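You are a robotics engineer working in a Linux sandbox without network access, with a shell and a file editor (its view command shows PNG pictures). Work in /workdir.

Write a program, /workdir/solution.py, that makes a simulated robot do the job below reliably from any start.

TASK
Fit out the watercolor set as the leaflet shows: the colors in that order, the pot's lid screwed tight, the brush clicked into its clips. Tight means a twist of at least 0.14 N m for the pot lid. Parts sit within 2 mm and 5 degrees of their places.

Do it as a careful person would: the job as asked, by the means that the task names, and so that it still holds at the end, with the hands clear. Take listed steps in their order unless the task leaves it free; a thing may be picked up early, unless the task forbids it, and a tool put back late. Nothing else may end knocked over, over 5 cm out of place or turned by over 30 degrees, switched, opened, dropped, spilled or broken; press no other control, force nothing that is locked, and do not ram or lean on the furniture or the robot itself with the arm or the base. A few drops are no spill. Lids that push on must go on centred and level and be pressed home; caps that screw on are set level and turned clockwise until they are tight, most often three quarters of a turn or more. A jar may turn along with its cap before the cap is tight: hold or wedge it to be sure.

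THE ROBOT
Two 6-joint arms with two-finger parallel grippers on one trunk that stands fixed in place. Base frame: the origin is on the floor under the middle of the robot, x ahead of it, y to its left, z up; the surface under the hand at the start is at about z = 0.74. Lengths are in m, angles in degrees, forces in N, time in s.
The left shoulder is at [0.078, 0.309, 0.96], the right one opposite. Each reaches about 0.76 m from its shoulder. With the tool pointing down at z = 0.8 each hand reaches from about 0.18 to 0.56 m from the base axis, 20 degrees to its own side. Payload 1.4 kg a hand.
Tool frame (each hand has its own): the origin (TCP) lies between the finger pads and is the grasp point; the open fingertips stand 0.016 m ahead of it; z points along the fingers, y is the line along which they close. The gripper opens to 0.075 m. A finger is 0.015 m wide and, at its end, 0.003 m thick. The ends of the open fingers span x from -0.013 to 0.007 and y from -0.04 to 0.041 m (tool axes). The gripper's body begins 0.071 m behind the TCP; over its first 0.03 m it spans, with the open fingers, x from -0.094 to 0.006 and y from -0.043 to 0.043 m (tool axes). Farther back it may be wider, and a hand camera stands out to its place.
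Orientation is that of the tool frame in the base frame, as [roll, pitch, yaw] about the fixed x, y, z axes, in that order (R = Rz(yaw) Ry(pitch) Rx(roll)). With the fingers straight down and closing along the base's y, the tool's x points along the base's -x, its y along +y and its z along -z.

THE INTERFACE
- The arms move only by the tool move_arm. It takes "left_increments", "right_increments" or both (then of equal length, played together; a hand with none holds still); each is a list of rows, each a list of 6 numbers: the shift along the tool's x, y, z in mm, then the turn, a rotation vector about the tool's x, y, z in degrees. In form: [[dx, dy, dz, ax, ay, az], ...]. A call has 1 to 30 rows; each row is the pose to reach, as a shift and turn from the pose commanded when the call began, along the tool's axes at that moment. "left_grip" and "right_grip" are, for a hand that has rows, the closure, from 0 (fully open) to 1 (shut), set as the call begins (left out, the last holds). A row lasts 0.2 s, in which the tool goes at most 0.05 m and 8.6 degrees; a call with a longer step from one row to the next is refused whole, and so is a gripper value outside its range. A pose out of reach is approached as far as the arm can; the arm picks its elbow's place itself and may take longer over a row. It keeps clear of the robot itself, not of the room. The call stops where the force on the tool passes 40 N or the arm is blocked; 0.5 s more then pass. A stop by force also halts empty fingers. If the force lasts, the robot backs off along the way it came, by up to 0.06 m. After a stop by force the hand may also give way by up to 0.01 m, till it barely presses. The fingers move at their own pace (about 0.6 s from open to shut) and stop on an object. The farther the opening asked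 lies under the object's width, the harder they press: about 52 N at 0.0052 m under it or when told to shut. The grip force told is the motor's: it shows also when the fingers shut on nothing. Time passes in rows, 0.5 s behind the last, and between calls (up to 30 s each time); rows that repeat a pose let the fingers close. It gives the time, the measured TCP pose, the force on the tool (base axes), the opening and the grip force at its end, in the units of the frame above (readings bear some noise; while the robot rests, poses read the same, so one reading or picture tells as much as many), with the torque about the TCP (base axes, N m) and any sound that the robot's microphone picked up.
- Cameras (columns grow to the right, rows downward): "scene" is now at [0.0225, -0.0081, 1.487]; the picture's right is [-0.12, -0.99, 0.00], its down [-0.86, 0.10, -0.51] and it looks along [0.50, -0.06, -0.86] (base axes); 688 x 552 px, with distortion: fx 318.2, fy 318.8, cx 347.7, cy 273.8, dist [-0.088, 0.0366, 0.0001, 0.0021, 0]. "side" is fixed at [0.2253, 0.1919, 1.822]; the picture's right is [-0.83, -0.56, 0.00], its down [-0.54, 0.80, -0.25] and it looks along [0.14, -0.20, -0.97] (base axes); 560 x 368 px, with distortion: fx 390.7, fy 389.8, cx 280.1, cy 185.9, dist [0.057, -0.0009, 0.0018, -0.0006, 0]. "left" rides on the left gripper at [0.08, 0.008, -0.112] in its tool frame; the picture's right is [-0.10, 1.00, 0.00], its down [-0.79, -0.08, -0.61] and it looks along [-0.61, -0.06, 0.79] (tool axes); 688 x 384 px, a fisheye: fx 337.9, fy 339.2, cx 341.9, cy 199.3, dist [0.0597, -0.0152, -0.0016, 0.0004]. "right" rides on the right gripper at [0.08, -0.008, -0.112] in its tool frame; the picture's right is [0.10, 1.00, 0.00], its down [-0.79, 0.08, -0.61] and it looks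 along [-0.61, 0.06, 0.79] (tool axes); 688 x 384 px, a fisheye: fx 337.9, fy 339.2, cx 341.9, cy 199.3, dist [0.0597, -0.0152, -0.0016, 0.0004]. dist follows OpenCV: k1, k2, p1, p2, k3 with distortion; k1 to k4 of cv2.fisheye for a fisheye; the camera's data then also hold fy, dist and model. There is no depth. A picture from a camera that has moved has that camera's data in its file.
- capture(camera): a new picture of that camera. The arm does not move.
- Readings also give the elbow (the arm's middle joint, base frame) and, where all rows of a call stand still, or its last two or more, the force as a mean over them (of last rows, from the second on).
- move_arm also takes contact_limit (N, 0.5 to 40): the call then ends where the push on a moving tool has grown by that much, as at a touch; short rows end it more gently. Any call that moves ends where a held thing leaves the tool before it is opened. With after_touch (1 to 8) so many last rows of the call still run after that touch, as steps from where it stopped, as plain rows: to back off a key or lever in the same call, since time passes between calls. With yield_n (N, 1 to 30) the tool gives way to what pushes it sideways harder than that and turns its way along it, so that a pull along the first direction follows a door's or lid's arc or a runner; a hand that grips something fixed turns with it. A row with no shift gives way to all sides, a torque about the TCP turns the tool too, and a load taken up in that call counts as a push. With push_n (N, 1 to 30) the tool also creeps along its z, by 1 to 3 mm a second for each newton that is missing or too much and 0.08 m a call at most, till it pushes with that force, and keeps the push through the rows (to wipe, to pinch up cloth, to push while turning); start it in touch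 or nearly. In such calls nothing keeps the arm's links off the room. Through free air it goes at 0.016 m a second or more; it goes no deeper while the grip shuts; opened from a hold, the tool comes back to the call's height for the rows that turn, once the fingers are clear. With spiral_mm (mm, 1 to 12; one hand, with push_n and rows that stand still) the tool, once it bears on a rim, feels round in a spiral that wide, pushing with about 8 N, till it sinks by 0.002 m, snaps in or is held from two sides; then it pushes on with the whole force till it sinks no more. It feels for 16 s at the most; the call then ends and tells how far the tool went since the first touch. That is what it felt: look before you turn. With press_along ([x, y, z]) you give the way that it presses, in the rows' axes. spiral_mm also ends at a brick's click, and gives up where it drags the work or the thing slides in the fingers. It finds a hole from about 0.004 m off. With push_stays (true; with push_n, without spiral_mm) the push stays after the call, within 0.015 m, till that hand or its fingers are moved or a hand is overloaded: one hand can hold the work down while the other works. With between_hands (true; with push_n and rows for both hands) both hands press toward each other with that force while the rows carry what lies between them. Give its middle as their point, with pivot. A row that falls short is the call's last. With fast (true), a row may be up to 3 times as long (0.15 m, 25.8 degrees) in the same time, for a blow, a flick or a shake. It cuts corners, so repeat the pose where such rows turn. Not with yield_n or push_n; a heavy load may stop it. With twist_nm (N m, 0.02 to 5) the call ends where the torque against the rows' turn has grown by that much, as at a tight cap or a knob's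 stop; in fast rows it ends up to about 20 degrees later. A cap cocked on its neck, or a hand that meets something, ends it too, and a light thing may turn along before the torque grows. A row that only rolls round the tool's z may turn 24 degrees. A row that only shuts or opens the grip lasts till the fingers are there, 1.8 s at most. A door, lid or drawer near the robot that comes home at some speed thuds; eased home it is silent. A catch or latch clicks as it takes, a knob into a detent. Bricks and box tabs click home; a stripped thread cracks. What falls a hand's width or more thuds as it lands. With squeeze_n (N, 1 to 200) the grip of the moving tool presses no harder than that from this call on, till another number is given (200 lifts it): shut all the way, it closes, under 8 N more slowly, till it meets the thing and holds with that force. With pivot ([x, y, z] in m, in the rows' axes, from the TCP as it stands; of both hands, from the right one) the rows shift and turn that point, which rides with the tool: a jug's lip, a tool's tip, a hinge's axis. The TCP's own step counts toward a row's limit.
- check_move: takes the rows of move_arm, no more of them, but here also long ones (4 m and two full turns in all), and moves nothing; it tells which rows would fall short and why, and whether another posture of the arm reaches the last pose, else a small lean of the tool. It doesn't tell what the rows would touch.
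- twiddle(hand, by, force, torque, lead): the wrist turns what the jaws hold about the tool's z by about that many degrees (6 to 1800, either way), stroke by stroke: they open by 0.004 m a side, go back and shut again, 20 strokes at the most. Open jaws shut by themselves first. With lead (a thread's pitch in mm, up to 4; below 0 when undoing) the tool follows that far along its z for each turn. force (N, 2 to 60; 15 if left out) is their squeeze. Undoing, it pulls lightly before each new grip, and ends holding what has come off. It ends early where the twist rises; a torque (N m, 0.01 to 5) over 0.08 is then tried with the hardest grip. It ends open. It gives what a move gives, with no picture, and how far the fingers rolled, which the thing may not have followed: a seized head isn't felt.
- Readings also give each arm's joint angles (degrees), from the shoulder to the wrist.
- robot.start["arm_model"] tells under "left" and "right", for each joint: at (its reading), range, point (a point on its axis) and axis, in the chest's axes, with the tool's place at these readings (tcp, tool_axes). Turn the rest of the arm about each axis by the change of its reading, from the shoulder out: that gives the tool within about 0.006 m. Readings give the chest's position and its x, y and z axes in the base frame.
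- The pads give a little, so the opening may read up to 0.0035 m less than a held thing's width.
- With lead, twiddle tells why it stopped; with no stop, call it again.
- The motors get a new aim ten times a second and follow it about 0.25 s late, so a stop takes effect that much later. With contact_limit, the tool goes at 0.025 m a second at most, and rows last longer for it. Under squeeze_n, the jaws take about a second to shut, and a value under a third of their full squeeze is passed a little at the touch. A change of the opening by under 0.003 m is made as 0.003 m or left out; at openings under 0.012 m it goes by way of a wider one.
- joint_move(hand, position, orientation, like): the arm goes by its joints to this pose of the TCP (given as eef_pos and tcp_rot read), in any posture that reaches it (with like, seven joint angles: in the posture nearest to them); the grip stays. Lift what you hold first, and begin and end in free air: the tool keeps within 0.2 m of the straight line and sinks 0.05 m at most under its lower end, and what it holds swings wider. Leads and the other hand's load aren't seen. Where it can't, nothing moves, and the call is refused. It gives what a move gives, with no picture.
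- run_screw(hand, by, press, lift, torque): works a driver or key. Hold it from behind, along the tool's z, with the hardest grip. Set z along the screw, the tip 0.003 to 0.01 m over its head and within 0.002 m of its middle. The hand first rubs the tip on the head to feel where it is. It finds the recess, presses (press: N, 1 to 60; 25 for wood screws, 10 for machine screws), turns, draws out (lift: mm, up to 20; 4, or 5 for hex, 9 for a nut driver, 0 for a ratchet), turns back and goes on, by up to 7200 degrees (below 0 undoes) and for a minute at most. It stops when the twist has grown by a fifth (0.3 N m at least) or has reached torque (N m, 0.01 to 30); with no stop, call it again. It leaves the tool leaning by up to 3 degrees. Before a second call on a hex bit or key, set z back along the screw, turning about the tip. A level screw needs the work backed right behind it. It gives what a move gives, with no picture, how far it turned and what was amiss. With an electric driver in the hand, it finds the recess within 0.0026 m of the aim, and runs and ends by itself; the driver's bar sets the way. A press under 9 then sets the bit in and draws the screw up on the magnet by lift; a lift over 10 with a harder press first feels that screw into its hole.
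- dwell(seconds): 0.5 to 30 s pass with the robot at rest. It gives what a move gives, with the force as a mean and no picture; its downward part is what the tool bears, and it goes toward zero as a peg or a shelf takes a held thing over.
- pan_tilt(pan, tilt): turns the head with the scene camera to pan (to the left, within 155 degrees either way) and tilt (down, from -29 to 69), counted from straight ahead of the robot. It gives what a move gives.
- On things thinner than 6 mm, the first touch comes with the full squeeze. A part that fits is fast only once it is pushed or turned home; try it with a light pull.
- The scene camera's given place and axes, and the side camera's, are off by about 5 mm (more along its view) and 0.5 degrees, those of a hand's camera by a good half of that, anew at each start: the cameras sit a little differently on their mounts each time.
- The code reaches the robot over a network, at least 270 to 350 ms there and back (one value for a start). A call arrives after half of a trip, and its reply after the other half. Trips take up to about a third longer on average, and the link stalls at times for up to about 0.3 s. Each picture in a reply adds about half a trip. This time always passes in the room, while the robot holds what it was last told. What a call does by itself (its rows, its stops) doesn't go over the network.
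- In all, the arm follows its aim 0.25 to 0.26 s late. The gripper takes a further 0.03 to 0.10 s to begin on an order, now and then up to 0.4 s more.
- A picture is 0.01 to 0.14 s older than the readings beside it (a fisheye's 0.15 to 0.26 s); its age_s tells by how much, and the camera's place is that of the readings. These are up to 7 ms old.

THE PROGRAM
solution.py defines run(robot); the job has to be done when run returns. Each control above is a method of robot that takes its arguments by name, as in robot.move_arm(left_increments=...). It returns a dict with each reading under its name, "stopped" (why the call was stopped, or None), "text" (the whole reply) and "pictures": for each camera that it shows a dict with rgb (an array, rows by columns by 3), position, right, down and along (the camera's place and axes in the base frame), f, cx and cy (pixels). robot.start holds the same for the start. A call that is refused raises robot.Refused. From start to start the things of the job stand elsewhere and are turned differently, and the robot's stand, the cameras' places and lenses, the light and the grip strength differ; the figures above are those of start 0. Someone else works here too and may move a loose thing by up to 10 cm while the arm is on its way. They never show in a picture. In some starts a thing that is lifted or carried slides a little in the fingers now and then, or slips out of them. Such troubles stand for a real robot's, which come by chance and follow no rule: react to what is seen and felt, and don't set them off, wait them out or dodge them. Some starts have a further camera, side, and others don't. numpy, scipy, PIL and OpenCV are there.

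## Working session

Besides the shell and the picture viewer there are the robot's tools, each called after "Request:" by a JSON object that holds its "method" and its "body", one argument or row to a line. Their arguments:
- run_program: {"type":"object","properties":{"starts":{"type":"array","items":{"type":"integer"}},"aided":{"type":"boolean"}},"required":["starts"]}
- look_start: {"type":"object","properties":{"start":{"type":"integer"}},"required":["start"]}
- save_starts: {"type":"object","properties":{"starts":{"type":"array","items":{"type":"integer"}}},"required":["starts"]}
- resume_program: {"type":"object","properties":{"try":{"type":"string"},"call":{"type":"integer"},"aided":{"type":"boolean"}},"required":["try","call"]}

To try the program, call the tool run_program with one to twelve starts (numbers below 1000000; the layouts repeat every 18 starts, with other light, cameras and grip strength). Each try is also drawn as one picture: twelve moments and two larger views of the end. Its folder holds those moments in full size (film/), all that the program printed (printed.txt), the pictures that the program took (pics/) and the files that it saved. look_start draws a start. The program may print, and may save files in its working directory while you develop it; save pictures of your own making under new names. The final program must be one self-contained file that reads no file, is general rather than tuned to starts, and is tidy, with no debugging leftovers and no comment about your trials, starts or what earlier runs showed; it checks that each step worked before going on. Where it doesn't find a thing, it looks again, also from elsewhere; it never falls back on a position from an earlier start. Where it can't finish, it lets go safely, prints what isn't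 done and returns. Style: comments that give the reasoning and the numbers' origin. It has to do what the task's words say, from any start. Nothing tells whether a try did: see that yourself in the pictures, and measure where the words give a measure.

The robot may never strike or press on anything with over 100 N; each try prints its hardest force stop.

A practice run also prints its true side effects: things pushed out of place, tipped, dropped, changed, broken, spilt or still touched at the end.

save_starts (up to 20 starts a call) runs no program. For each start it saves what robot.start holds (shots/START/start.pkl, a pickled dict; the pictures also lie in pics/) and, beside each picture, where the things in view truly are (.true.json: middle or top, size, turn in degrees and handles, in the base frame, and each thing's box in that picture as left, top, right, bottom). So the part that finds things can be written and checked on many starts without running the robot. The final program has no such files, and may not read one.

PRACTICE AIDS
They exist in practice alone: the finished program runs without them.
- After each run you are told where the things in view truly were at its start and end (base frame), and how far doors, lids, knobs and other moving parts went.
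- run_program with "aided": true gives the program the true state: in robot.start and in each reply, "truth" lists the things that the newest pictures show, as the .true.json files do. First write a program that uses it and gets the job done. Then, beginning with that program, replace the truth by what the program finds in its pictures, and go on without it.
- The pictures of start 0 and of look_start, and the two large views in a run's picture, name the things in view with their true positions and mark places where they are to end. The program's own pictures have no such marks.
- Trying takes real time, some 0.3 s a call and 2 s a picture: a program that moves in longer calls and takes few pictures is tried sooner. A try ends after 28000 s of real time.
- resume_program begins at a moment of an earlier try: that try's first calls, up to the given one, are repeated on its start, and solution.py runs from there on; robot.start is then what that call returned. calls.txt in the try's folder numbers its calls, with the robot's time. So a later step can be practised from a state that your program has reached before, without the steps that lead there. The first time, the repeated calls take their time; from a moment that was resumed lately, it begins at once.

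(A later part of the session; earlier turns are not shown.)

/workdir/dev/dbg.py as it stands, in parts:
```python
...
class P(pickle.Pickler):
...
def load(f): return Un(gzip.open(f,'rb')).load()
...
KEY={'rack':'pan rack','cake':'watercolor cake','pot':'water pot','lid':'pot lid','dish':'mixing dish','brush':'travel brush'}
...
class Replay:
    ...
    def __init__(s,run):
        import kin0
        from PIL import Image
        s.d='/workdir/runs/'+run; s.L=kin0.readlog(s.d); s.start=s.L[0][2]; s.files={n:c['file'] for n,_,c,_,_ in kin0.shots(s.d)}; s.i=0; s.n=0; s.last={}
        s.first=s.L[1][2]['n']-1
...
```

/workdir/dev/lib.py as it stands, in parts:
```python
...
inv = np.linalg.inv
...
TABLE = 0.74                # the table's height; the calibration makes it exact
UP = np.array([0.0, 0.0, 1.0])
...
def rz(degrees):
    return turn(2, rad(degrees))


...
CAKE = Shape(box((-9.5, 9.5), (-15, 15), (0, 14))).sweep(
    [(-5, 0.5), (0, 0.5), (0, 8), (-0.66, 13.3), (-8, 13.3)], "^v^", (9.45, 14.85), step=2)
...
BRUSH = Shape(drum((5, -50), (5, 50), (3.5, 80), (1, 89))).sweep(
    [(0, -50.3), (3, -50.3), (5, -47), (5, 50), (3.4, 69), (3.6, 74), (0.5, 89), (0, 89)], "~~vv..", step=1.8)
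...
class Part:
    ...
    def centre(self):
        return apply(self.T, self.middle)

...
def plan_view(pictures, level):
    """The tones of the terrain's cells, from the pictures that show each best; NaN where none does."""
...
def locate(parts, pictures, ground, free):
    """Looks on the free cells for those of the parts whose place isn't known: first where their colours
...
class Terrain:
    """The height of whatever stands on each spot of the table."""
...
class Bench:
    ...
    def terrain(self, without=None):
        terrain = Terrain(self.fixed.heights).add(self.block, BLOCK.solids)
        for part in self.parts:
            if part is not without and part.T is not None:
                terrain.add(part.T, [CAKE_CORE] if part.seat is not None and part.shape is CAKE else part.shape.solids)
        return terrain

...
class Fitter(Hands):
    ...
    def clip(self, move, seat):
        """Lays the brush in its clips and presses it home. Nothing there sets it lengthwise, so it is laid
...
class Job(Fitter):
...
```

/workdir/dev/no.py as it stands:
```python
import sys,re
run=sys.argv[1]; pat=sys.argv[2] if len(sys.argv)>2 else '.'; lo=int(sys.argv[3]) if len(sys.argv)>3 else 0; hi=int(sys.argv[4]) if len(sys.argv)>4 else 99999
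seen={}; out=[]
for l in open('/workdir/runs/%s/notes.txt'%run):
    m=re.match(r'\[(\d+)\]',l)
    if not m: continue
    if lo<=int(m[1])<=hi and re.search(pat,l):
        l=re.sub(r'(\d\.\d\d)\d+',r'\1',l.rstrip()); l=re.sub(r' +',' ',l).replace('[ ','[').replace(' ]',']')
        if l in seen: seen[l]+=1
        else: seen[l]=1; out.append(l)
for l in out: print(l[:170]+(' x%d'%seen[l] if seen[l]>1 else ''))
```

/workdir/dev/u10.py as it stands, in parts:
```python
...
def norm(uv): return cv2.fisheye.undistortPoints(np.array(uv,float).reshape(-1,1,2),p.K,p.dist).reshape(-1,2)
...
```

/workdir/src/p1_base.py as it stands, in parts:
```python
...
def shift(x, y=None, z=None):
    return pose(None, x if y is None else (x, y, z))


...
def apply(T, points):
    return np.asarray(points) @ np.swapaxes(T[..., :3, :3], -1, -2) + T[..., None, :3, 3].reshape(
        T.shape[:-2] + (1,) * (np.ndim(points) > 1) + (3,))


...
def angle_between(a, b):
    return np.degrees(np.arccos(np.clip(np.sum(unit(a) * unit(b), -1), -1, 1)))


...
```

Request:
{"method": "run_program", "body": {
  "starts": [0,1,2,3,4,5,6,7,8,9,10,11],
  "aided": true
}}

```text
start 0: the program ran to its end; ended at 162 s after 77 calls; force stops 0; side effects: none; picture: runs/022_start0/film.png
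truly, at the start (base frame, m): paint set block middle [0.464, -0.128, 0.755], turned 179.0 degrees; pan rack middle [0.49, 0.153, 0.754], turned -90.0 degrees; pan rack middle [0.617, 0.121, 0.751], turned 50.0 degrees; watercolor cake middle [0.437, 0.098, 0.755], turned 174.0 degrees; watercolor cake middle [0.39, 0.318, 0.747], turned -38.0 degrees; watercolor cake middle [0.432, 0.203, 0.755], turned -106.0 degrees; watercolor cake middle [0.293, -0.087, 0.747], turned -145.0 degrees; watercolor cake middle [0.347, 0.232, 0.755], turned 100.0 degrees; watercolor cake middle [0.644, -0.149, 0.747], turned 96.0 degrees; watercolor cake middle [0.431, 0.27, 0.752], turned 12.0 degrees; watercolor cake middle [0.514, 0.317, 0.747], turned 103.0 degrees; water pot middle [0.644, -0.215, 0.763], turned 35.0 degrees; mixing dish middle [0.449, -0.296, 0.757], turned 27.0 degrees; pot lid middle [0.681, -0.304, 0.746], turned 173.0 degrees; travel brush middle [0.375, -0.335, 0.761], turned -90.0 degrees; brush and pot board middle [0.45, -0.345, 0.751], turned -90.0 degrees
truly, at the end (base frame, m): paint set block middle [0.464, -0.128, 0.755], turned 179.0 degrees; pan rack middle [0.49, 0.153, 0.754], turned -90.0 degrees; pan rack middle [0.617, 0.121, 0.751], turned 50.0 degrees; watercolor cake middle [0.437, 0.098, 0.755], turned 174.0 degrees; watercolor cake middle [0.39, 0.318, 0.747], turned -38.0 degrees; watercolor cake middle [0.432, 0.203, 0.755], turned -106.0 degrees; watercolor cake middle [0.293, -0.087, 0.747], turned -145.0 degrees; watercolor cake middle [0.347, 0.232, 0.755], turned 100.0 degrees; watercolor cake middle [0.644, -0.149, 0.747], turned 96.0 degrees; watercolor cake middle [0.431, 0.27, 0.752], turned 12.0 degrees; watercolor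 cake middle [0.514, 0.317, 0.747], turned 103.0 degrees; water pot middle [0.644, -0.215, 0.763], turned 35.0 degrees; mixing dish middle [0.449, -0.296, 0.757], turned 27.0 degrees; pot lid middle [0.681, -0.304, 0.746], turned 173.0 degrees; travel brush middle [0.375, -0.335, 0.761], turned -90.0 degrees; yellow t-shirt middle [0.472, -0.623, 0.762], its own corners (two of the hem, then the upper outer ends) [[0.421, -0.63, 0.745], [0.44, -0.621, 0.742], [0.51, -0.68, 0.741], [0.388, -0.545, 0.741]], the middle of its top edge [0.52, -0.579, 0.742], 22% lying open

start 1: the program ran to its end; ended at 152 s after 76 calls; force stops 0; side effects: none; picture: runs/022_start1/film.png
truly, at the start (base frame, m): paint set block middle [0.576, -0.112, 0.755], turned -93.0 degrees; pan rack middle [0.582, 0.155, 0.754], turned -92.0 degrees; pan rack middle [0.733, -0.022, 0.746], turned 118.0 degrees; watercolor cake middle [0.507, 0.132, 0.755], turned -95.0 degrees; watercolor cake middle [0.399, 0.006, 0.747], turned 107.0 degrees; watercolor cake middle [0.509, 0.184, 0.755], turned -89.0 degrees; watercolor cake middle [0.366, -0.245, 0.747], turned 49.0 degrees; watercolor cake middle [0.723, -0.166, 0.747], turned 89.0 degrees; watercolor cake middle [0.531, 0.083, 0.755], turned 83.0 degrees; watercolor cake middle [0.524, 0.24, 0.755], turned -27.0 degrees; watercolor cake middle [0.401, -0.079, 0.747], turned -43.0 degrees; water pot middle [0.428, -0.192, 0.763], turned 63.0 degrees; mixing dish middle [0.538, -0.394, 0.757], turned 83.0 degrees; pot lid middle [0.628, -0.482, 0.746], turned 47.0 degrees; travel brush middle [0.475, -0.335, 0.761], turned -90.0 degrees; brush and pot board middle [0.55, -0.345, 0.751], turned -90.0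 degrees
truly, at the end (base frame, m): paint set block middle [0.576, -0.112, 0.755], turned -93.0 degrees; pan rack middle [0.582, 0.155, 0.754], turned -92.0 degrees; pan rack middle [0.733, -0.022, 0.746], turned 118.0 degrees; watercolor cake middle [0.507, 0.132, 0.755], turned -95.0 degrees; watercolor cake middle [0.399, 0.006, 0.747], turned 107.0 degrees; watercolor cake middle [0.509, 0.184, 0.755], turned -89.0 degrees; watercolor cake middle [0.366, -0.245, 0.747], turned 49.0 degrees; watercolor cake middle [0.723, -0.166, 0.747], turned 89.0 degrees; watercolor cake middle [0.531, 0.083, 0.755], turned 83.0 degrees; watercolor cake middle [0.524, 0.24, 0.755], turned -27.0 degrees; watercolor cake middle [0.401, -0.079, 0.747], turned -43.0 degrees; water pot middle [0.428, -0.192, 0.763], turned 63.0 degrees; mixing dish middle [0.538, -0.394, 0.757], turned 83.0 degrees; pot lid middle [0.628, -0.482, 0.746], turned 47.0 degrees; travel brush middle [0.475, -0.335, 0.761], turned -90.0 degrees; brush and pot board middle [0.55, -0.345, 0.751], turned -90.0 degrees

start 2: the program ran to its end; ended at 153 s after 78 calls; force stops 0; side effects: none; picture: runs/022_start2/film.png
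truly, at the start (base frame, m): paint set block middle [0.53, -0.095, 0.755], turned -90.0 degrees; pan rack middle [0.526, 0.19, 0.754], turned -109.0 degrees; pan rack middle [0.681, -0.024, 0.746], turned 47.0 degrees; watercolor cake middle [0.514, 0.095, 0.755], turned 49.0 degrees; watercolor cake middle [0.33, -0.054, 0.747], turned -33.0 degrees; watercolor cake middle [0.459, 0.172, 0.755], turned -91.0 degrees; watercolor cake middle [0.399, 0.026, 0.751], turned -143.0 degrees; watercolor cake middle [0.683, -0.17, 0.747], turned 44.0 degrees; watercolor cake middle [0.383, -0.025, 0.747], turned -175.0 degrees; watercolor cake middle [0.462, 0.224, 0.755], turned -94.0 degrees; watercolor cake middle [0.716, 0.113, 0.747], turned -169.0 degrees; water pot middle [0.341, -0.146, 0.763], turned -113.0 degrees; mixing dish middle [0.497, -0.309, 0.757], turned -127.0 degrees; pot lid middle [0.566, -0.389, 0.754], turned 139.0 degrees; travel brush middle [0.415, -0.324, 0.761], turned -101.0 degrees; brush and pot board middle [0.487, -0.349, 0.751], turned -101.0 degrees
truly, at the end (base frame, m): paint set block middle [0.53, -0.095, 0.755], turned -90.0 degrees; pan rack middle [0.526, 0.19, 0.754], turned -109.0 degrees; pan rack middle [0.681, -0.024, 0.746], turned 47.0 degrees; watercolor cake middle [0.514, 0.095, 0.755], turned 49.0 degrees; watercolor cake middle [0.33, -0.054, 0.747], turned -33.0 degrees; watercolor cake middle [0.459, 0.172, 0.755], turned -91.0 degrees; watercolor cake middle [0.399, 0.026, 0.751], turned -143.0 degrees; watercolor cake middle [0.683, -0.17, 0.747], turned 44.0 degrees; watercolor cake middle [0.383, -0.025, 0.747], turned -175.0 degrees; watercolor cake middle [0.462, 0.224, 0.755], turned -94.0 degrees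; watercolor cake middle [0.716, 0.113, 0.747], turned -169.0 degrees; water pot middle [0.341, -0.146, 0.763], turned -113.0 degrees; mixing dish middle [0.497, -0.309, 0.757], turned -127.0 degrees; pot lid middle [0.566, -0.389, 0.754], turned 139.0 degrees; travel brush middle [0.415, -0.324, 0.761], turned -101.0 degrees; brush and pot board middle [0.487, -0.349, 0.751], turned -101.0 degrees

start 3: the program ran to its end; ended at 176 s after 80 calls; force stops 0; side effects: none; picture: runs/022_start3/film.png
truly, at the start (base frame, m): paint set block middle [0.461, -0.051, 0.755], turned 102.0 degrees; pan rack middle [0.468, 0.209, 0.754], turned 93.0 degrees; pan rack middle [0.587, 0.284, 0.753], turned 167.0 degrees; watercolor cake middle [0.409, 0.179, 0.755], turned -92.0 degrees; watercolor cake middle [0.645, 0.104, 0.747], turned 122.0 degrees; watercolor cake middle [0.411, 0.262, 0.755], turned 163.0 degrees; watercolor cake middle [0.264, 0.158, 0.747], turned -133.0 degrees; watercolor cake middle [0.314, 0.042, 0.747], turned -175.0 degrees; watercolor cake middle [0.312, -0.031, 0.747], turned 90.0 degrees; watercolor cake middle [0.418, 0.334, 0.747], turned 135.0 degrees; watercolor cake middle [0.32, -0.14, 0.747], turned -140.0 degrees; water pot middle [0.619, -0.183, 0.763], turned -123.0 degrees; mixing dish middle [0.435, -0.326, 0.757], turned 178.0 degrees; pot lid middle [0.298, -0.393, 0.746], turned -165.0 degrees; travel brush middle [0.375, -0.285, 0.761], turned -90.0 degrees; pan board middle [0.442, 0.206, 0.744], turned -89.0 degrees
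truly, at the end (base frame, m): paint set block middle [0.461, -0.051, 0.755], turned 102.0 degrees; pan rack middle [0.468, 0.209, 0.754], turned 93.0 degrees; pan rack middle [0.587, 0.284, 0.753], turned 167.0 degrees; watercolor cake middle [0.409, 0.179, 0.755], turned -92.0 degrees; watercolor cake middle [0.645, 0.104, 0.747], turned 122.0 degrees; watercolor cake middle [0.411, 0.262, 0.755], turned 163.0 degrees; watercolor cake middle [0.264, 0.158, 0.747], turned -133.0 degrees; watercolor cake middle [0.314, 0.042, 0.747], turned -175.0 degrees; watercolor cake middle [0.312, -0.031, 0.747], turned 90.0 degrees; watercolor cake middle [0.418, 0.334, 0.747], turned 135.0 degrees; watercolor cake middle [0.32, -0.14, 0.747], turned -140.0 degrees; water pot middle [0.619, -0.183, 0.763], turned -123.0 degrees; mixing dish middle [0.435, -0.326, 0.757], turned 178.0 degrees; pot lid middle [0.298, -0.393, 0.746], turned -165.0 degrees; travel brush middle [0.375, -0.285, 0.761], turned -90.0 degrees; yellow t-shirt middle [0.472, -0.573, 0.762], its own corners (two of the hem, then the upper outer ends) [[0.421, -0.58, 0.745], [0.44, -0.571, 0.742], [0.51, -0.63, 0.741], [0.388, -0.495, 0.741]], the middle of its top edge [0.52, -0.529, 0.742], 22% lying open

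start 4: the program ran to its end; ended at 173 s after 78 calls; force stops 0; side effects: none; picture: runs/022_start4/film.png
truly, at the start (base frame, m): paint set block middle [0.405, -0.085, 0.755], turned 83.0 degrees; pan rack middle [0.438, 0.161, 0.754], turned -89.0 degrees; pan rack middle [0.485, 0.288, 0.752], turned -13.0 degrees; watercolor cake middle [0.364, 0.134, 0.755], turned -92.0 degrees; watercolor cake middle [0.382, 0.079, 0.755], turned 27.0 degrees; watercolor cake middle [0.364, 0.186, 0.755], turned -86.0 degrees; watercolor cake middle [0.274, 0.105, 0.755], turned 167.0 degrees; watercolor cake middle [0.523, 0.081, 0.755], turned 170.0 degrees; watercolor cake middle [0.504, 0.18, 0.755], turned -31.0 degrees; watercolor cake middle [0.377, 0.26, 0.755], turned -157.0 degrees; watercolor cake middle [0.571, 0.014, 0.747], turned -174.0 degrees; water pot middle [0.558, -0.26, 0.758], turned 95.0 degrees; mixing dish middle [0.378, -0.319, 0.757], turned 116.0 degrees; pot lid middle [0.237, -0.316, 0.746], turned -109.0 degrees; travel brush middle [0.325, -0.335, 0.761], turned -90.0 degrees; pan board middle [0.398, 0.16, 0.744], turned -89.0 degrees
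truly, at the end (base frame, m): paint set block middle [0.405, -0.085, 0.755], turned 83.0 degrees; pan rack middle [0.438, 0.161, 0.754], turned -89.0 degrees; pan rack middle [0.485, 0.288, 0.752], turned -13.0 degrees; watercolor cake middle [0.364, 0.134, 0.755], turned -92.0 degrees; watercolor cake middle [0.382, 0.079, 0.755], turned 27.0 degrees; watercolor cake middle [0.364, 0.186, 0.755], turned -86.0 degrees; watercolor cake middle [0.274, 0.105, 0.755], turned 167.0 degrees; watercolor cake middle [0.523, 0.081, 0.755], turned 170.0 degrees; watercolor cake middle [0.504, 0.18, 0.755], turned -31.0 degrees; watercolor cake middle [0.377, 0.26, 0.755], turned -157.0 degrees; watercolor cake middle [0.571, 0.014, 0.747], turned -174.0 degrees; water pot middle [0.558, -0.26, 0.758], turned 95.0 degrees; mixing dish middle [0.378, -0.319, 0.757], turned 116.0 degrees; pot lid middle [0.237, -0.316, 0.746], turned -109.0 degrees; travel brush middle [0.325, -0.335, 0.761], turned -90.0 degrees; yellow t-shirt middle [0.422, -0.623, 0.762], its own corners (two of the hem, then the upper outer ends) [[0.371, -0.63, 0.745], [0.39, -0.621, 0.742], [0.46, -0.68, 0.741], [0.338, -0.545, 0.741]], the middle of its top edge [0.47, -0.579, 0.742], 22% lying open

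start 5: the program ran to its end; ended at 178 s after 84 calls; force stops 0; side effects: none; picture: runs/022_start5/film.png
truly, at the start (base frame, m): paint set block middle [0.448, -0.007, 0.755], turned -176.0 degrees; pan rack middle [0.49, 0.253, 0.754], turned -90.0 degrees; pan rack middle [0.628, 0.024, 0.746], turned 96.0 degrees; watercolor cake middle [0.43, 0.213, 0.755], turned 70.0 degrees; watercolor cake middle [0.477, 0.133, 0.752], turned -16.0 degrees; watercolor cake middle [0.422, 0.29, 0.755], turned -16.0 degrees; watercolor cake middle [0.554, 0.279, 0.755], turned -79.0 degrees; watercolor cake middle [0.546, 0.368, 0.753], turned -162.0 degrees; watercolor cake middle [0.563, 0.147, 0.755], turned 140.0 degrees; watercolor cake middle [0.465, 0.358, 0.755], turned 159.0 degrees; watercolor cake middle [0.284, 0.209, 0.747], turned -18.0 degrees; water pot middle [0.637, -0.113, 0.763], turned 171.0 degrees; mixing dish middle [0.422, -0.301, 0.757], turned 53.0 degrees; pot lid middle [0.726, -0.241, 0.746], turned 120.0 degrees; travel brush middle [0.351, -0.24, 0.761], turned -88.0 degrees; yellow t-shirt middle [0.472, -0.523, 0.762], its own corners (two of the hem, then the upper outer ends) [[0.421, -0.53, 0.745], [0.44, -0.521, 0.742], [0.51, -0.58, 0.741], [0.388, -0.445, 0.741]], the middle of its top edge [0.52, -0.479, 0.742], 22% lying open
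truly, at the end (base frame, m): paint set block middle [0.448, -0.007, 0.755], turned -176.0 degrees; pan rack middle [0.49, 0.253, 0.754], turned -90.0 degrees; pan rack middle [0.628, 0.024, 0.746], turned 96.0 degrees; watercolor cake middle [0.43, 0.213, 0.755], turned 70.0 degrees; watercolor cake middle [0.477, 0.133, 0.752], turned -16.0 degrees; watercolor cake middle [0.422, 0.29, 0.755], turned -16.0 degrees; watercolor cake middle [0.554, 0.279, 0.755], turned -79.0 degrees; watercolor cake middle [0.546, 0.368, 0.753], turned -162.0 degrees; watercolor cake middle [0.563, 0.147, 0.755], turned 140.0 degrees; watercolor cake middle [0.465, 0.358, 0.755], turned 159.0 degrees; watercolor cake middle [0.284, 0.209, 0.747], turned -18.0 degrees; water pot middle [0.637, -0.113, 0.763], turned 171.0 degrees; mixing dish middle [0.422, -0.301, 0.757], turned 53.0 degrees; pot lid middle [0.726, -0.241, 0.746], turned 120.0 degrees; travel brush middle [0.351, -0.24, 0.761], turned -88.0 degrees; yellow t-shirt middle [0.472, -0.523, 0.762], its own corners (two of the hem, then the upper outer ends) [[0.421, -0.53, 0.745], [0.44, -0.521, 0.742], [0.51, -0.58, 0.741], [0.388, -0.445, 0.741]], the middle of its top edge [0.52, -0.479, 0.742], 22% lying open

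start 6: the program ran to its end; ended at 155 s after 79 calls; force stops 0; side effects: none; picture: runs/022_start6/film.png
truly, at the start (base frame, m): paint set block middle [0.516, -0.053, 0.755], turned -6.0 degrees; pan rack middle [0.493, 0.198, 0.754], turned -91.0 degrees; pan rack middle [0.561, 0.318, 0.753], turned 15.0 degrees; watercolor cake middle [0.418, 0.15, 0.755], turned 24.0 degrees; watercolor cake middle [0.574, 0.122, 0.755], turned 141.0 degrees; watercolor cake middle [0.419, 0.225, 0.755], turned -88.0 degrees; watercolor cake middle [0.594, 0.194, 0.753], turned -150.0 degrees; watercolor cake middle [0.314, -0.023, 0.747], turned 165.0 degrees; watercolor cake middle [0.621, 0.069, 0.747], turned -91.0 degrees; watercolor cake middle [0.465, 0.317, 0.751], turned -93.0 degrees; watercolor cake middle [0.482, 0.067, 0.749], turned -97.0 degrees; water pot middle [0.271, -0.151, 0.763], turned 152.0 degrees; mixing dish middle [0.466, -0.31, 0.757], turned -83.0 degrees; pot lid middle [0.64, -0.256, 0.746], turned -126.0 degrees; travel brush middle [0.353, -0.288, 0.761], turned -88.0 degrees; brush and pot board middle [0.429, -0.296, 0.751], turned -88.0 degrees
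truly, at the end (base frame, m): paint set block middle [0.516, -0.053, 0.755], turned -6.0 degrees; pan rack middle [0.493, 0.198, 0.754], turned -91.0 degrees; pan rack middle [0.561, 0.318, 0.753], turned 15.0 degrees; watercolor cake middle [0.418, 0.15, 0.755], turned 24.0 degrees; watercolor cake middle [0.574, 0.122, 0.755], turned 141.0 degrees; watercolor cake middle [0.419, 0.225, 0.755], turned -88.0 degrees; watercolor cake middle [0.594, 0.194, 0.753], turned -150.0 degrees; watercolor cake middle [0.314, -0.023, 0.747], turned 165.0 degrees; watercolor cake middle [0.621, 0.069, 0.747], turned -91.0 degrees; watercolor cake middle [0.465, 0.317, 0.751], turned -93.0 degrees; watercolor cake middle [0.482, 0.067, 0.749], turned -97.0 degrees; water pot middle [0.271, -0.151, 0.763], turned 152.0 degrees; mixing dish middle [0.466, -0.31, 0.757], turned -83.0 degrees; pot lid middle [0.64, -0.256, 0.746], turned -126.0 degrees; travel brush middle [0.353, -0.288, 0.761], turned -88.0 degrees; yellow t-shirt middle [0.472, -0.573, 0.762], its own corners (two of the hem, then the upper outer ends) [[0.421, -0.58, 0.745], [0.44, -0.571, 0.742], [0.51, -0.63, 0.741], [0.388, -0.495, 0.741]], the middle of its top edge [0.52, -0.529, 0.742], 22% lying open

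start 7: the program ran to its end; ended at 165 s after 79 calls; force stops 0; side effects: none; picture: runs/022_start7/film.png
truly, at the start (base frame, m): paint set block middle [0.536, -0.106, 0.755], turned -96.0 degrees; pan rack middle [0.548, 0.157, 0.754], turned -91.0 degrees; pan rack middle [0.678, 0.101, 0.751], turned -169.0 degrees; watercolor cake middle [0.494, 0.131, 0.755], turned 48.0 degrees; watercolor cake middle [0.329, 0.221, 0.747], turned -115.0 degrees; watercolor cake middle [0.475, 0.184, 0.755], turned -88.0 degrees; watercolor cake middle [0.343, -0.087, 0.747], turned 177.0 degrees; watercolor cake middle [0.35, 0.077, 0.749], turned 167.0 degrees; watercolor cake middle [0.536, 0.052, 0.755], turned 164.0 degrees; watercolor cake middle [0.476, 0.254, 0.755], turned 0.0 degrees; watercolor cake middle [0.621, 0.251, 0.755], turned -82.0 degrees; water pot middle [0.389, -0.202, 0.763], turned -97.0 degrees; mixing dish middle [0.461, -0.314, 0.757], turned -96.0 degrees; pot lid middle [0.567, -0.389, 0.754], turned 23.0 degrees; travel brush middle [0.415, -0.343, 0.761], turned -97.0 degrees; brush and pot board middle [0.488, -0.363, 0.751], turned -97.0 degrees
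truly, at the end (base frame, m): paint set block middle [0.536, -0.106, 0.755], turned -96.0 degrees; pan rack middle [0.548, 0.157, 0.754], turned -91.0 degrees; pan rack middle [0.678, 0.101, 0.751], turned -169.0 degrees; watercolor cake middle [0.494, 0.131, 0.755], turned 48.0 degrees; watercolor cake middle [0.329, 0.221, 0.747], turned -115.0 degrees; watercolor cake middle [0.475, 0.184, 0.755], turned -88.0 degrees; watercolor cake middle [0.343, -0.087, 0.747], turned 177.0 degrees; watercolor cake middle [0.35, 0.077, 0.749], turned 167.0 degrees; watercolor cake middle [0.536, 0.052, 0.755], turned 164.0 degrees; watercolor cake middle [0.476, 0.254, 0.755], turned 0.0 degrees; watercolor cake middle [0.621, 0.251, 0.755], turned -82.0 degrees; water pot middle [0.389, -0.202, 0.763], turned -97.0 degrees; mixing dish middle [0.461, -0.314, 0.757], turned -96.0 degrees; pot lid middle [0.567, -0.389, 0.754], turned 23.0 degrees; travel brush middle [0.415, -0.343, 0.761], turned -97.0 degrees; brush and pot board middle [0.488, -0.363, 0.751], turned -97.0 degrees

start 8: the program ran to its end; ended at 175 s after 84 calls; force stops 0; side effects: none; picture: runs/022_start8/film.png
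truly, at the start (base frame, m): paint set block middle [0.432, -0.013, 0.755], turned -97.0 degrees; pan rack middle [0.44, 0.253, 0.754], turned -90.0 degrees; pan rack middle [0.566, -0.163, 0.746], turned -1.0 degrees; watercolor cake middle [0.392, 0.227, 0.755], turned -175.0 degrees; watercolor cake middle [0.623, 0.168, 0.747], turned 50.0 degrees; watercolor cake middle [0.366, 0.279, 0.755], turned -87.0 degrees; watercolor cake middle [0.229, 0.232, 0.747], turned 68.0 degrees; watercolor cake middle [0.235, -0.108, 0.747], turned -132.0 degrees; watercolor cake middle [0.292, -0.014, 0.747], turned -108.0 degrees; watercolor cake middle [0.393, 0.359, 0.755], turned 6.0 degrees; watercolor cake middle [0.307, 0.237, 0.755], turned -176.0 degrees; water pot middle [0.579, -0.265, 0.763], turned -91.0 degrees; mixing dish middle [0.351, -0.242, 0.757], turned -143.0 degrees; pot lid middle [0.532, -0.393, 0.746], turned -3.0 degrees; travel brush middle [0.3, -0.273, 0.761], turned -87.0 degrees; pan board middle [0.4, 0.253, 0.744], turned -90.0 degrees
truly, at the end (base frame, m): paint set block middle [0.432, -0.013, 0.755], turned -97.0 degrees; pan rack middle [0.44, 0.253, 0.754], turned -90.0 degrees; pan rack middle [0.566, -0.163, 0.746], turned -1.0 degrees; watercolor cake middle [0.392, 0.227, 0.755], turned -175.0 degrees; watercolor cake middle [0.623, 0.168, 0.747], turned 50.0 degrees; watercolor cake middle [0.366, 0.279, 0.755], turned -87.0 degrees; watercolor cake middle [0.229, 0.232, 0.747], turned 68.0 degrees; watercolor cake middle [0.235, -0.108, 0.747], turned -132.0 degrees; watercolor cake middle [0.292, -0.014, 0.747], turned -108.0 degrees; watercolor cake middle [0.393, 0.359, 0.755], turned 6.0 degrees; watercolor cake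 middle [0.307, 0.237, 0.755], turned -176.0 degrees; water pot middle [0.579, -0.265, 0.763], turned -91.0 degrees; mixing dish middle [0.351, -0.242, 0.757], turned -143.0 degrees; pot lid middle [0.532, -0.393, 0.746], turned -3.0 degrees; travel brush middle [0.3, -0.273, 0.761], turned -87.0 degrees; yellow t-shirt middle [0.422, -0.523, 0.762], its own corners (two of the hem, then the upper outer ends) [[0.371, -0.53, 0.745], [0.39, -0.521, 0.742], [0.46, -0.58, 0.741], [0.338, -0.445, 0.741]], the middle of its top edge [0.47, -0.479, 0.742], 22% lying open

start 9: the program ran to its end; ended at 158 s after 79 calls; force stops 0; side effects: none; picture: runs/022_start9/film.png
truly, at the start (base frame, m): paint set block middle [0.555, -0.007, 0.755], turned -175.0 degrees; pan rack middle [0.544, 0.268, 0.754], turned -90.0 degrees; pan rack middle [0.339, 0.215, 0.751], turned 81.0 degrees; watercolor cake middle [0.466, 0.227, 0.755], turned -93.0 degrees; watercolor cake middle [0.378, 0.03, 0.747], turned -16.0 degrees; watercolor cake middle [0.458, 0.301, 0.755], turned -114.0 degrees; watercolor cake middle [0.583, 0.354, 0.755], turned 40.0 degrees; watercolor cake middle [0.328, 0.0, 0.747], turned -32.0 degrees; watercolor cake middle [0.683, 0.122, 0.747], turned 105.0 degrees; watercolor cake middle [0.474, 0.356, 0.755], turned 35.0 degrees; watercolor cake middle [0.681, 0.197, 0.747], turned 167.0 degrees; water pot middle [0.599, -0.43, 0.758], turned -178.0 degrees; mixing dish middle [0.49, -0.298, 0.757], turned -101.0 degrees; pot lid middle [0.344, -0.134, 0.746], turned -159.0 degrees; travel brush middle [0.451, -0.23, 0.761], turned -103.0 degrees; pan board middle [0.5, 0.253, 0.744], turned -90.0 degrees
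truly, at the end (base frame, m): paint set block middle [0.555, -0.007, 0.755], turned -175.0 degrees; pan rack middle [0.544, 0.268, 0.754], turned -90.0 degrees; pan rack middle [0.339, 0.215, 0.751], turned 81.0 degrees; watercolor cake middle [0.466, 0.227, 0.755], turned -93.0 degrees; watercolor cake middle [0.378, 0.03, 0.747], turned -16.0 degrees; watercolor cake middle [0.458, 0.301, 0.755], turned -114.0 degrees; watercolor cake middle [0.583, 0.354, 0.755], turned 40.0 degrees; watercolor cake middle [0.328, 0.0, 0.747], turned -32.0 degrees; watercolor cake middle [0.683, 0.122, 0.747], turned 105.0 degrees; watercolor cake middle [0.474, 0.356, 0.755], turned 35.0 degrees; watercolor cake middle [0.681, 0.197, 0.747], turned 167.0 degrees; water pot middle [0.599, -0.43, 0.758], turned -178.0 degrees; mixing dish middle [0.49, -0.298, 0.757], turned -101.0 degrees; pot lid middle [0.344, -0.134, 0.746], turned -159.0 degrees; travel brush middle [0.451, -0.23, 0.761], turned -103.0 degrees; yellow t-shirt middle [0.522, -0.523, 0.762], its own corners (two of the hem, then the upper outer ends) [[0.471, -0.53, 0.745], [0.49, -0.521, 0.742], [0.56, -0.58, 0.741], [0.438, -0.445, 0.741]], the middle of its top edge [0.57, -0.479, 0.742], 22% lying open

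start 10: the program ran to its end; ended at 180 s after 84 calls; force stops 0; side effects: none; picture: runs/022_start10/film.png
truly, at the start (base frame, m): paint set block middle [0.554, -0.008, 0.755], turned -97.0 degrees; pan rack middle [0.547, 0.291, 0.754], turned -91.0 degrees; pan rack middle [0.63, 0.34, 0.754], turned -59.0 degrees; watercolor cake middle [0.498, 0.219, 0.755], turned 8.0 degrees; watercolor cake middle [0.564, 0.199, 0.755], turned -86.0 degrees; watercolor cake middle [0.466, 0.279, 0.755], turned -87.0 degrees; watercolor cake middle [0.374, 0.079, 0.747], turned 80.0 degrees; watercolor cake middle [0.416, 0.136, 0.752], turned 179.0 degrees; watercolor cake middle [0.336, 0.356, 0.747], turned -2.0 degrees; watercolor cake middle [0.496, 0.351, 0.755], turned 47.0 degrees; watercolor cake middle [0.368, -0.035, 0.747], turned 150.0 degrees; water pot middle [0.312, -0.112, 0.763], turned -131.0 degrees; mixing dish middle [0.494, -0.303, 0.757], turned 152.0 degrees; pot lid middle [0.327, -0.249, 0.746], turned -162.0 degrees; travel brush middle [0.439, -0.251, 0.761], turned -89.0 degrees; pan board middle [0.5, 0.253, 0.744], turned -90.0 degrees
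truly, at the end (base frame, m): paint set block middle [0.554, -0.008, 0.755], turned -97.0 degrees; pan rack middle [0.547, 0.291, 0.754], turned -91.0 degrees; pan rack middle [0.63, 0.34, 0.754], turned -59.0 degrees; watercolor cake middle [0.498, 0.219, 0.755], turned 8.0 degrees; watercolor cake middle [0.564, 0.199, 0.755], turned -86.0 degrees; watercolor cake middle [0.466, 0.279, 0.755], turned -87.0 degrees; watercolor cake middle [0.374, 0.079, 0.747], turned 80.0 degrees; watercolor cake middle [0.416, 0.136, 0.752], turned 179.0 degrees; watercolor cake middle [0.336, 0.356, 0.747], turned -2.0 degrees; watercolor cake middle [0.496, 0.351, 0.755], turned 47.0 degrees; watercolor cake middle [0.368, -0.035, 0.747], turned 150.0 degrees; water pot middle [0.312, -0.112, 0.763], turned -131.0 degrees; mixing dish middle [0.494, -0.303, 0.757], turned 152.0 degrees; pot lid middle [0.327, -0.249, 0.746], turned -162.0 degrees; travel brush middle [0.439, -0.251, 0.761], turned -89.0 degrees; yellow t-shirt middle [0.522, -0.523, 0.762], its own corners (two of the hem, then the upper outer ends) [[0.471, -0.53, 0.745], [0.49, -0.521, 0.742], [0.56, -0.58, 0.741], [0.438, -0.445, 0.741]], the middle of its top edge [0.57, -0.479, 0.742], 22% lying open

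start 11: the program ran to its end; ended at 190 s after 83 calls; force stops 0; side effects: none; picture: runs/022_start11/film.png
truly, at the start (base frame, m): paint set block middle [0.37, -0.006, 0.755], turned -78.0 degrees; pan rack middle [0.38, 0.286, 0.754], turned 77.0 degrees; pan rack middle [0.345, 0.159, 0.754], turned 175.0 degrees; watercolor cake middle [0.316, 0.227, 0.755], turned -93.0 degrees; watercolor cake middle [0.254, 0.408, 0.747], turned -27.0 degrees; watercolor cake middle [0.316, 0.279, 0.755], turned -87.0 degrees; watercolor cake middle [0.22, 0.072, 0.747], turned -50.0 degrees; watercolor cake middle [0.534, 0.2, 0.747], turned -104.0 degrees; watercolor cake middle [0.242, 0.303, 0.755], turned 53.0 degrees; watercolor cake middle [0.319, 0.368, 0.753], turned -172.0 degrees; watercolor cake middle [0.204, -0.059, 0.747], turned 108.0 degrees; water pot middle [0.526, 0.122, 0.763], turned 97.0 degrees; mixing dish middle [0.331, -0.214, 0.757], turned -85.0 degrees; pot lid middle [0.435, -0.35, 0.754], turned -27.0 degrees; travel brush middle [0.282, -0.266, 0.761], turned -82.0 degrees; pan board middle [0.35, 0.253, 0.744], turned -90.0 degrees
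truly, at the end (base frame, m): paint set block middle [0.37, -0.006, 0.755], turned -78.0 degrees; pan rack middle [0.38, 0.286, 0.754], turned 77.0 degrees; pan rack middle [0.345, 0.159, 0.754], turned 175.0 degrees; watercolor cake middle [0.316, 0.227, 0.755], turned -93.0 degrees; watercolor cake middle [0.254, 0.408, 0.747], turned -27.0 degrees; watercolor cake middle [0.316, 0.279, 0.755], turned -87.0 degrees; watercolor cake middle [0.22, 0.072, 0.747], turned -50.0 degrees; watercolor cake middle [0.534, 0.2, 0.747], turned -104.0 degrees; watercolor cake middle [0.242, 0.303, 0.755], turned 53.0 degrees; watercolor cake middle [0.319, 0.368, 0.753], turned -172.0 degrees; watercolor cake middle [0.204, -0.059, 0.747], turned 108.0 degrees; water pot middle [0.526, 0.122, 0.763], turned 97.0 degrees; mixing dish middle [0.331, -0.214, 0.757], turned -85.0 degrees; pot lid middle [0.435, -0.35, 0.754], turned -27.0 degrees; travel brush middle [0.282, -0.266, 0.761], turned -82.0 degrees; yellow t-shirt middle [0.372, -0.523, 0.762], its own corners (two of the hem, then the upper outer ends) [[0.321, -0.53, 0.745], [0.34, -0.521, 0.742], [0.41, -0.58, 0.741], [0.288, -0.445, 0.741]], the middle of its top edge [0.42, -0.479, 0.742], 22% lying open
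```

```bash
cd /workdir; tail -qn1 runs/022*/notes.txt; cd dev; for i in 0 1 2 3 4 5 6 7 8 9 10 11; do echo == $i; python no.py 022_start$i 'block|calibrated|CRASH|TROUBLE|stopped'; done
```

```text
[77] END real 253
[76] END real 241
[84] END real 271
[83] END real 285
[78] END real 243
[80] END real 292
[78] END real 263
[84] END real 273
[79] END real 255
[79] END real 250
[84] END real 278
[79] END real 245
== 0
[4] block 0.78 [468.9 -132.2 740.] 178.38
[21] calibrated left 8 [0.5 0.7 0.9 0.6 0.6 0.4 0.5 0.7]
[39] block 0.77 [468.8 -132.2 740.] 178.41
[58] calibrated right 8 [0.9 1.2 0.5 0.7 1.2 0.5 0.5 0.7]
[77] block 0.78 [468.8 -132.2 740.] 178.43
== 1
[4] block 0.84 [577.7 -109.1 740.] -92.48
[21] calibrated left 8 [0.9 0.7 0.6 0.5 0.7 0.6 0.5 0.7]
[40] block 0.84 [577.7 -109. 740.] -92.47
[58] calibrated right 8 [0.5 0.7 1.3 1. 0.9 0.5 0.5 0.7]
[76] block 0.85 [577.7 -109. 740.] -92.50
== 2
[4] block 0.71 [544.3 -98.8 740.] -89.84
[22] calibrated left 7 [0.2 1.4 0.8 0.4 1.2 0.4 0.9]
[40] block 0.71 [544.3 -98.8 740.] -89.76
[59] calibrated right 8 [0.9 1.3 0.4 0.5 0.8 0.8 1.1 1.]
[78] block 0.71 [544.3 -98.8 740.] -89.81
== 3
[4] block 0.76 [472. -48. 740.] 102.18
[22] calibrated left 8 [1.4 0.5 1. 0.7 0.7 1.4 0.7 0.6]
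[41] block 0.76 [472.1 -48. 740.] 102.16
[60] calibrated right 8 [1.1 1.3 0.8 0.4 0.7 1.2 1.3 0.7]
[80] block 0.76 [472. -48. 740.] 102.18
== 4
[4] block 0.72 [411.9 -88.2 740.] 82.77
[22] calibrated left 8 [1. 1.1 0.5 0.6 1.2 0.6 0.2 0.3]
[41] block 0.72 [412. -88.2 740.] 82.78
[59] calibrated right 8 [1.3 0.7 0.7 0.6 1.4 0.8 0.8 0.8]
[78] block 0.72 [412. -88.3 740.] 82.78
== 5
[4] block 0.67 [432.6 4.8 740.] -175.27
[24] calibrated left 8 [1. 1.2 0.9 0.9 0.6 0.5 0.4 0.5]
[44] block 0.67 [432.6 4.8 740.] -175.29
[65] calibrated right 8 [1. 1. 1. 0.7 1.3 0.6 0.5 0.8]
[84] block 0.68 [432.6 4.8 740.] -175.28
== 6
[4] block 0.72 [516.4 -60.8 740.] -6.32
[24] calibrated left 8 [1.6 1.3 0.7 0.9 0.6 1.2 0.6 0.4]
[43] block 0.75 [516.6 -60.8 740.] -6.30
[61] calibrated right 8 [1.1 1.1 0.6 0.5 0.5 0.7 0.9 1.3]
[79] block 0.73 [516.4 -60.8 740.] -6.30
== 7
[4] block 0.72 [547.3 -101. 740.] -96.20
[22] calibrated left 8 [1. 0.1 0.8 0.7 0.9 0.6 0.3 0.9]
[41] block 0.73 [547.2 -101. 740.] -96.19
[60] calibrated right 8 [0.8 1.2 0.3 0.4 0.5 0.9 1.1 0.5]
[79] block 0.71 [547.3 -101.2 740.] -96.17
== 8
[4] block 0.72 [441.7 -16.9 740.] -97.16
[24] calibrated left 8 [1.2 1.1 1.1 0.6 1.6 0.5 1.2 0.6]
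[43] block 0.72 [441.7 -16.9 740.] -97.13
[65] calibrated right 8 [1.2 0.9 0.6 0.4 0.7 0.6 1.1 0.3]
[84] block 0.72 [441.7 -16.9 740.] -97.15
== 9
[4] block 0.76 [556.2 -9.4 740.] -174.93
[23] calibrated left 8 [1. 1.1 0.7 1.1 2.2 1. 0.9 0.3]
[42] block 0.76 [556.1 -9.4 740.] -174.95
[60] calibrated right 8 [0.9 1.3 0.7 1.4 1.6 0.7 0.6 0.5]
[79] block 0.75 [556.1 -9.4 740.] -174.96
== 10
[4] block 0.74 [555.1 -7.5 740.] -96.54
[24] calibrated left 8 [0.6 0.4 0.5 0.5 0.2 0.4 0.4 0.5]
[43] block 0.74 [555.1 -7.5 740.] -96.58
[64] calibrated right 8 [1. 1.7 1.1 0.5 0.8 2.1 0.4 0.7]
[84] block 0.75 [555.1 -7.5 740.] -96.57
== 11
[4] block 0.76 [370.4 1.3 740.] -77.84
[25] calibrated left 8 [1.3 1. 0.6 0.6 1. 0.8 0.3 0.7]
[44] block 0.76 [370.4 1.3 740.] -77.83
[64] calibrated right 8 [1. 1.2 1. 0.4 0.7 1.5 0.9 0.6]
[83] block 0.75 [370.4 1.3 740.] -77.84
```

```bash
cd /workdir/dev; export OMP_NUM_THREADS=1; cat > xl.py <<'E'
"""locate benchmark: xl.py runs"""
from dbg import *
import glob,sys
from multiprocessing import Pool
def fresh(job):
    new=Job.__new__(Job); new.__dict__.update(job.__dict__)
    class Rb: start=None
    a=lib.Arm; lib.Arm=lambda *x:None
    try: Job.__init__(new,None)
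    finally: lib.Arm=a
    for k in('arms','block','fixed','top','busy'): setattr(new,k,getattr(job,k))
    return new
def one(d):
    (things,_,tr)=load(glob.glob(d+'/keep_*pictures.pkl')[0]); pictures,job=things; job=fresh(job); log=[]
    lib.note=lambda *a:log.append(a); t=time.time()
    if hasattr(job,'map_table'): job.fixed=Terrain(np.where(job.fixed.heights>TABLE+.03,job.fixed.heights,TABLE).astype(np.float32)); job.map_table(pictures)
    locate(job.parts,pictures,job.terrain(),job.top); t=time.time()-t
    b=[x for x in tr if 'block' in x['name']][0]; W=shift(*b['centre'][:2],.74)@rz(b['yaw'])@inv(job.block); out=[]; M=[]
    ck=[x for x in tr if 'cake' in x['name']]; k=0
    for p in job.parts:
        c=[x for x in tr if x['name']==KEY[p.name.split()[-1]]]
        if p.shape is CAKE and len(ck)==8: c=[ck[k]]; k+=1
        ms=[l[2] for l in log if l[0]=='locate' and l[1]==p.name and l[2]]
        if p.T is None: out.append('%s MISSING %s at %s'%(p.name,np.round(ms,2).tolist(),[x['centre'][:2] for x in c])); continue
        if not c: continue
        at=apply(W,p.centre); x=min(c,key=lambda x:np.linalg.norm(x['centre']-at)); e=np.linalg.norm((x['centre']-at)[:2])*1e3; tilt=angle_between(p.T[:3,2],UP); M.append(max(ms))
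        dz=(at[2]-x['centre'][2])*1e3
        if e>7 or abs(dz)>4 or (p.shape is not BRUSH and abs(tilt-x['tilt'])>7): out.append('%s off %.0f dz %.0f tilt %.0f/%d m%.2f at %s'%(p.name,e,dz,tilt,x['tilt'],max(ms),(p.centre[:2]*1e3).round()))
    return '%s %.0fs min %.2f %s'%(d.split('/')[-1],t,min(M),' | '.join(out))
if __name__=='__main__':
    ds=[d for a in sys.argv[1:] for d in sorted(glob.glob('../runs/'+a)) if glob.glob(d+'/keep_*')]
    with Pool(2) as P:
        for r in P.imap(one,ds): print(r,flush=True)
E
python xl.py '022*'
```

```text
022_start0 15s min 0.51 orange cake off 5 dz 4 tilt 14/0 m0.51 at [395. 312.]
022_start1 11s min 0.55 yellow cake off 715 dz -3 tilt 17/0 m0.68 at [ 481. -580.]
022_start10 13s min 0.56 yellow cake off 771 dz 8 tilt 44/0 m0.56 at [ 737. -513.] | blue cake off 2 dz 2 tilt 10/0 m0.62 at [335. 357.] | brush off 4 dz -4 tilt 90/7 m0.60 at [ 439. -253.]
022_start11 16s min 0.58 
022_start2 12s min 0.59 yellow cake off 653 dz 2 tilt 73/0 m0.66 at [ 447. -557.]
022_start3 15s min 0.52 yellow cake off 756 dz 3 tilt 82/0 m0.70 at [ 405. -574.] | brush off 2 dz -5 tilt 95/7 m0.52 at [ 385. -282.]
022_start4 10s min 0.57 
022_start5 8s min 0.51 rack off 1 dz 5 tilt 6/0 m0.78 at [472. 266.]
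022_start6 20s min 0.58 rack off 1 dz 6 tilt 28/11 m0.70 at [563. 310.] | yellow cake off 733 dz -2 tilt 47/0 m0.68 at [ 389. -590.] | green cake off 2 dz -1 tilt 24/34 m0.82 at [466. 311.]
022_start7 9s min 0.57 yellow cake off 776 dz -2 tilt 75/0 m0.70 at [ 451. -638.] | green cake off 3 dz 2 tilt 11/0 m0.84 at [488. 262.]
022_start8 10s min 0.50 yellow cake off 774 dz 1 tilt 33/0 m0.54 at [ 654. -509.] | brush off 7 dz -3 tilt 96/7 m0.50 at [ 303. -280.]
022_start9 11s min 0.58 rack off 4 dz -3 tilt 2/13 m0.71 at [339. 216.] | yellow cake off 769 dz -1 tilt 72/0 m0.62 at [ 438. -544.] | green cake off 2 dz -4 tilt 0/0 m0.77 at [476. 355.]
```

```bash
cd /workdir/dev; export OMP_NUM_THREADS=1; cat > xm.py <<'E'
from xl import *
ims=[]
for r in sys.argv[1:]:
    (things,_,tr)=load(glob.glob('../runs/'+r+'/keep_*pictures.pkl')[0]); pictures,job=things; job=fresh(job); lib.note=lambda *a:None
    if hasattr(job,'map_table'): job.fixed=Terrain(np.where(job.fixed.heights>TABLE+.03,job.fixed.heights,TABLE).astype(np.float32)); job.map_table(pictures)
    pl=plan_view(pictures,TABLE+.012)+pictures[0].green; L=pl[...,2]; a,b=pl[...,0],pl[...,1]; g=L-(a-b)/3
    im=np.nan_to_num(np.exp(np.dstack([g-b,g,g+a]))).clip(0,255).astype(np.uint8)
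    for m,c in((job.top,(255,0,255)),(job.fixed.heights>TABLE+.03,(0,0,255)),((job.fixed.heights>TABLE+.002)&(job.fixed.heights<TABLE+.03),(255,255,0))):
        cv2.drawContours(im,cv2.findContours(m.astype(np.uint8),cv2.RETR_LIST,cv2.CHAIN_APPROX_NONE)[0],-1,c,1)
    ims.append(im[::-1,::-1][20:470])
while len(ims)%2: ims.append(ims[0]*0)
cv2.imwrite('../tmp/a.png',np.vstack([np.hstack(ims[i:i+2]) for i in range(0,len(ims),2)]))
E
python xm.py 022_start1 022_start10 022_start8 022_start6
```

```text
(no output)
```

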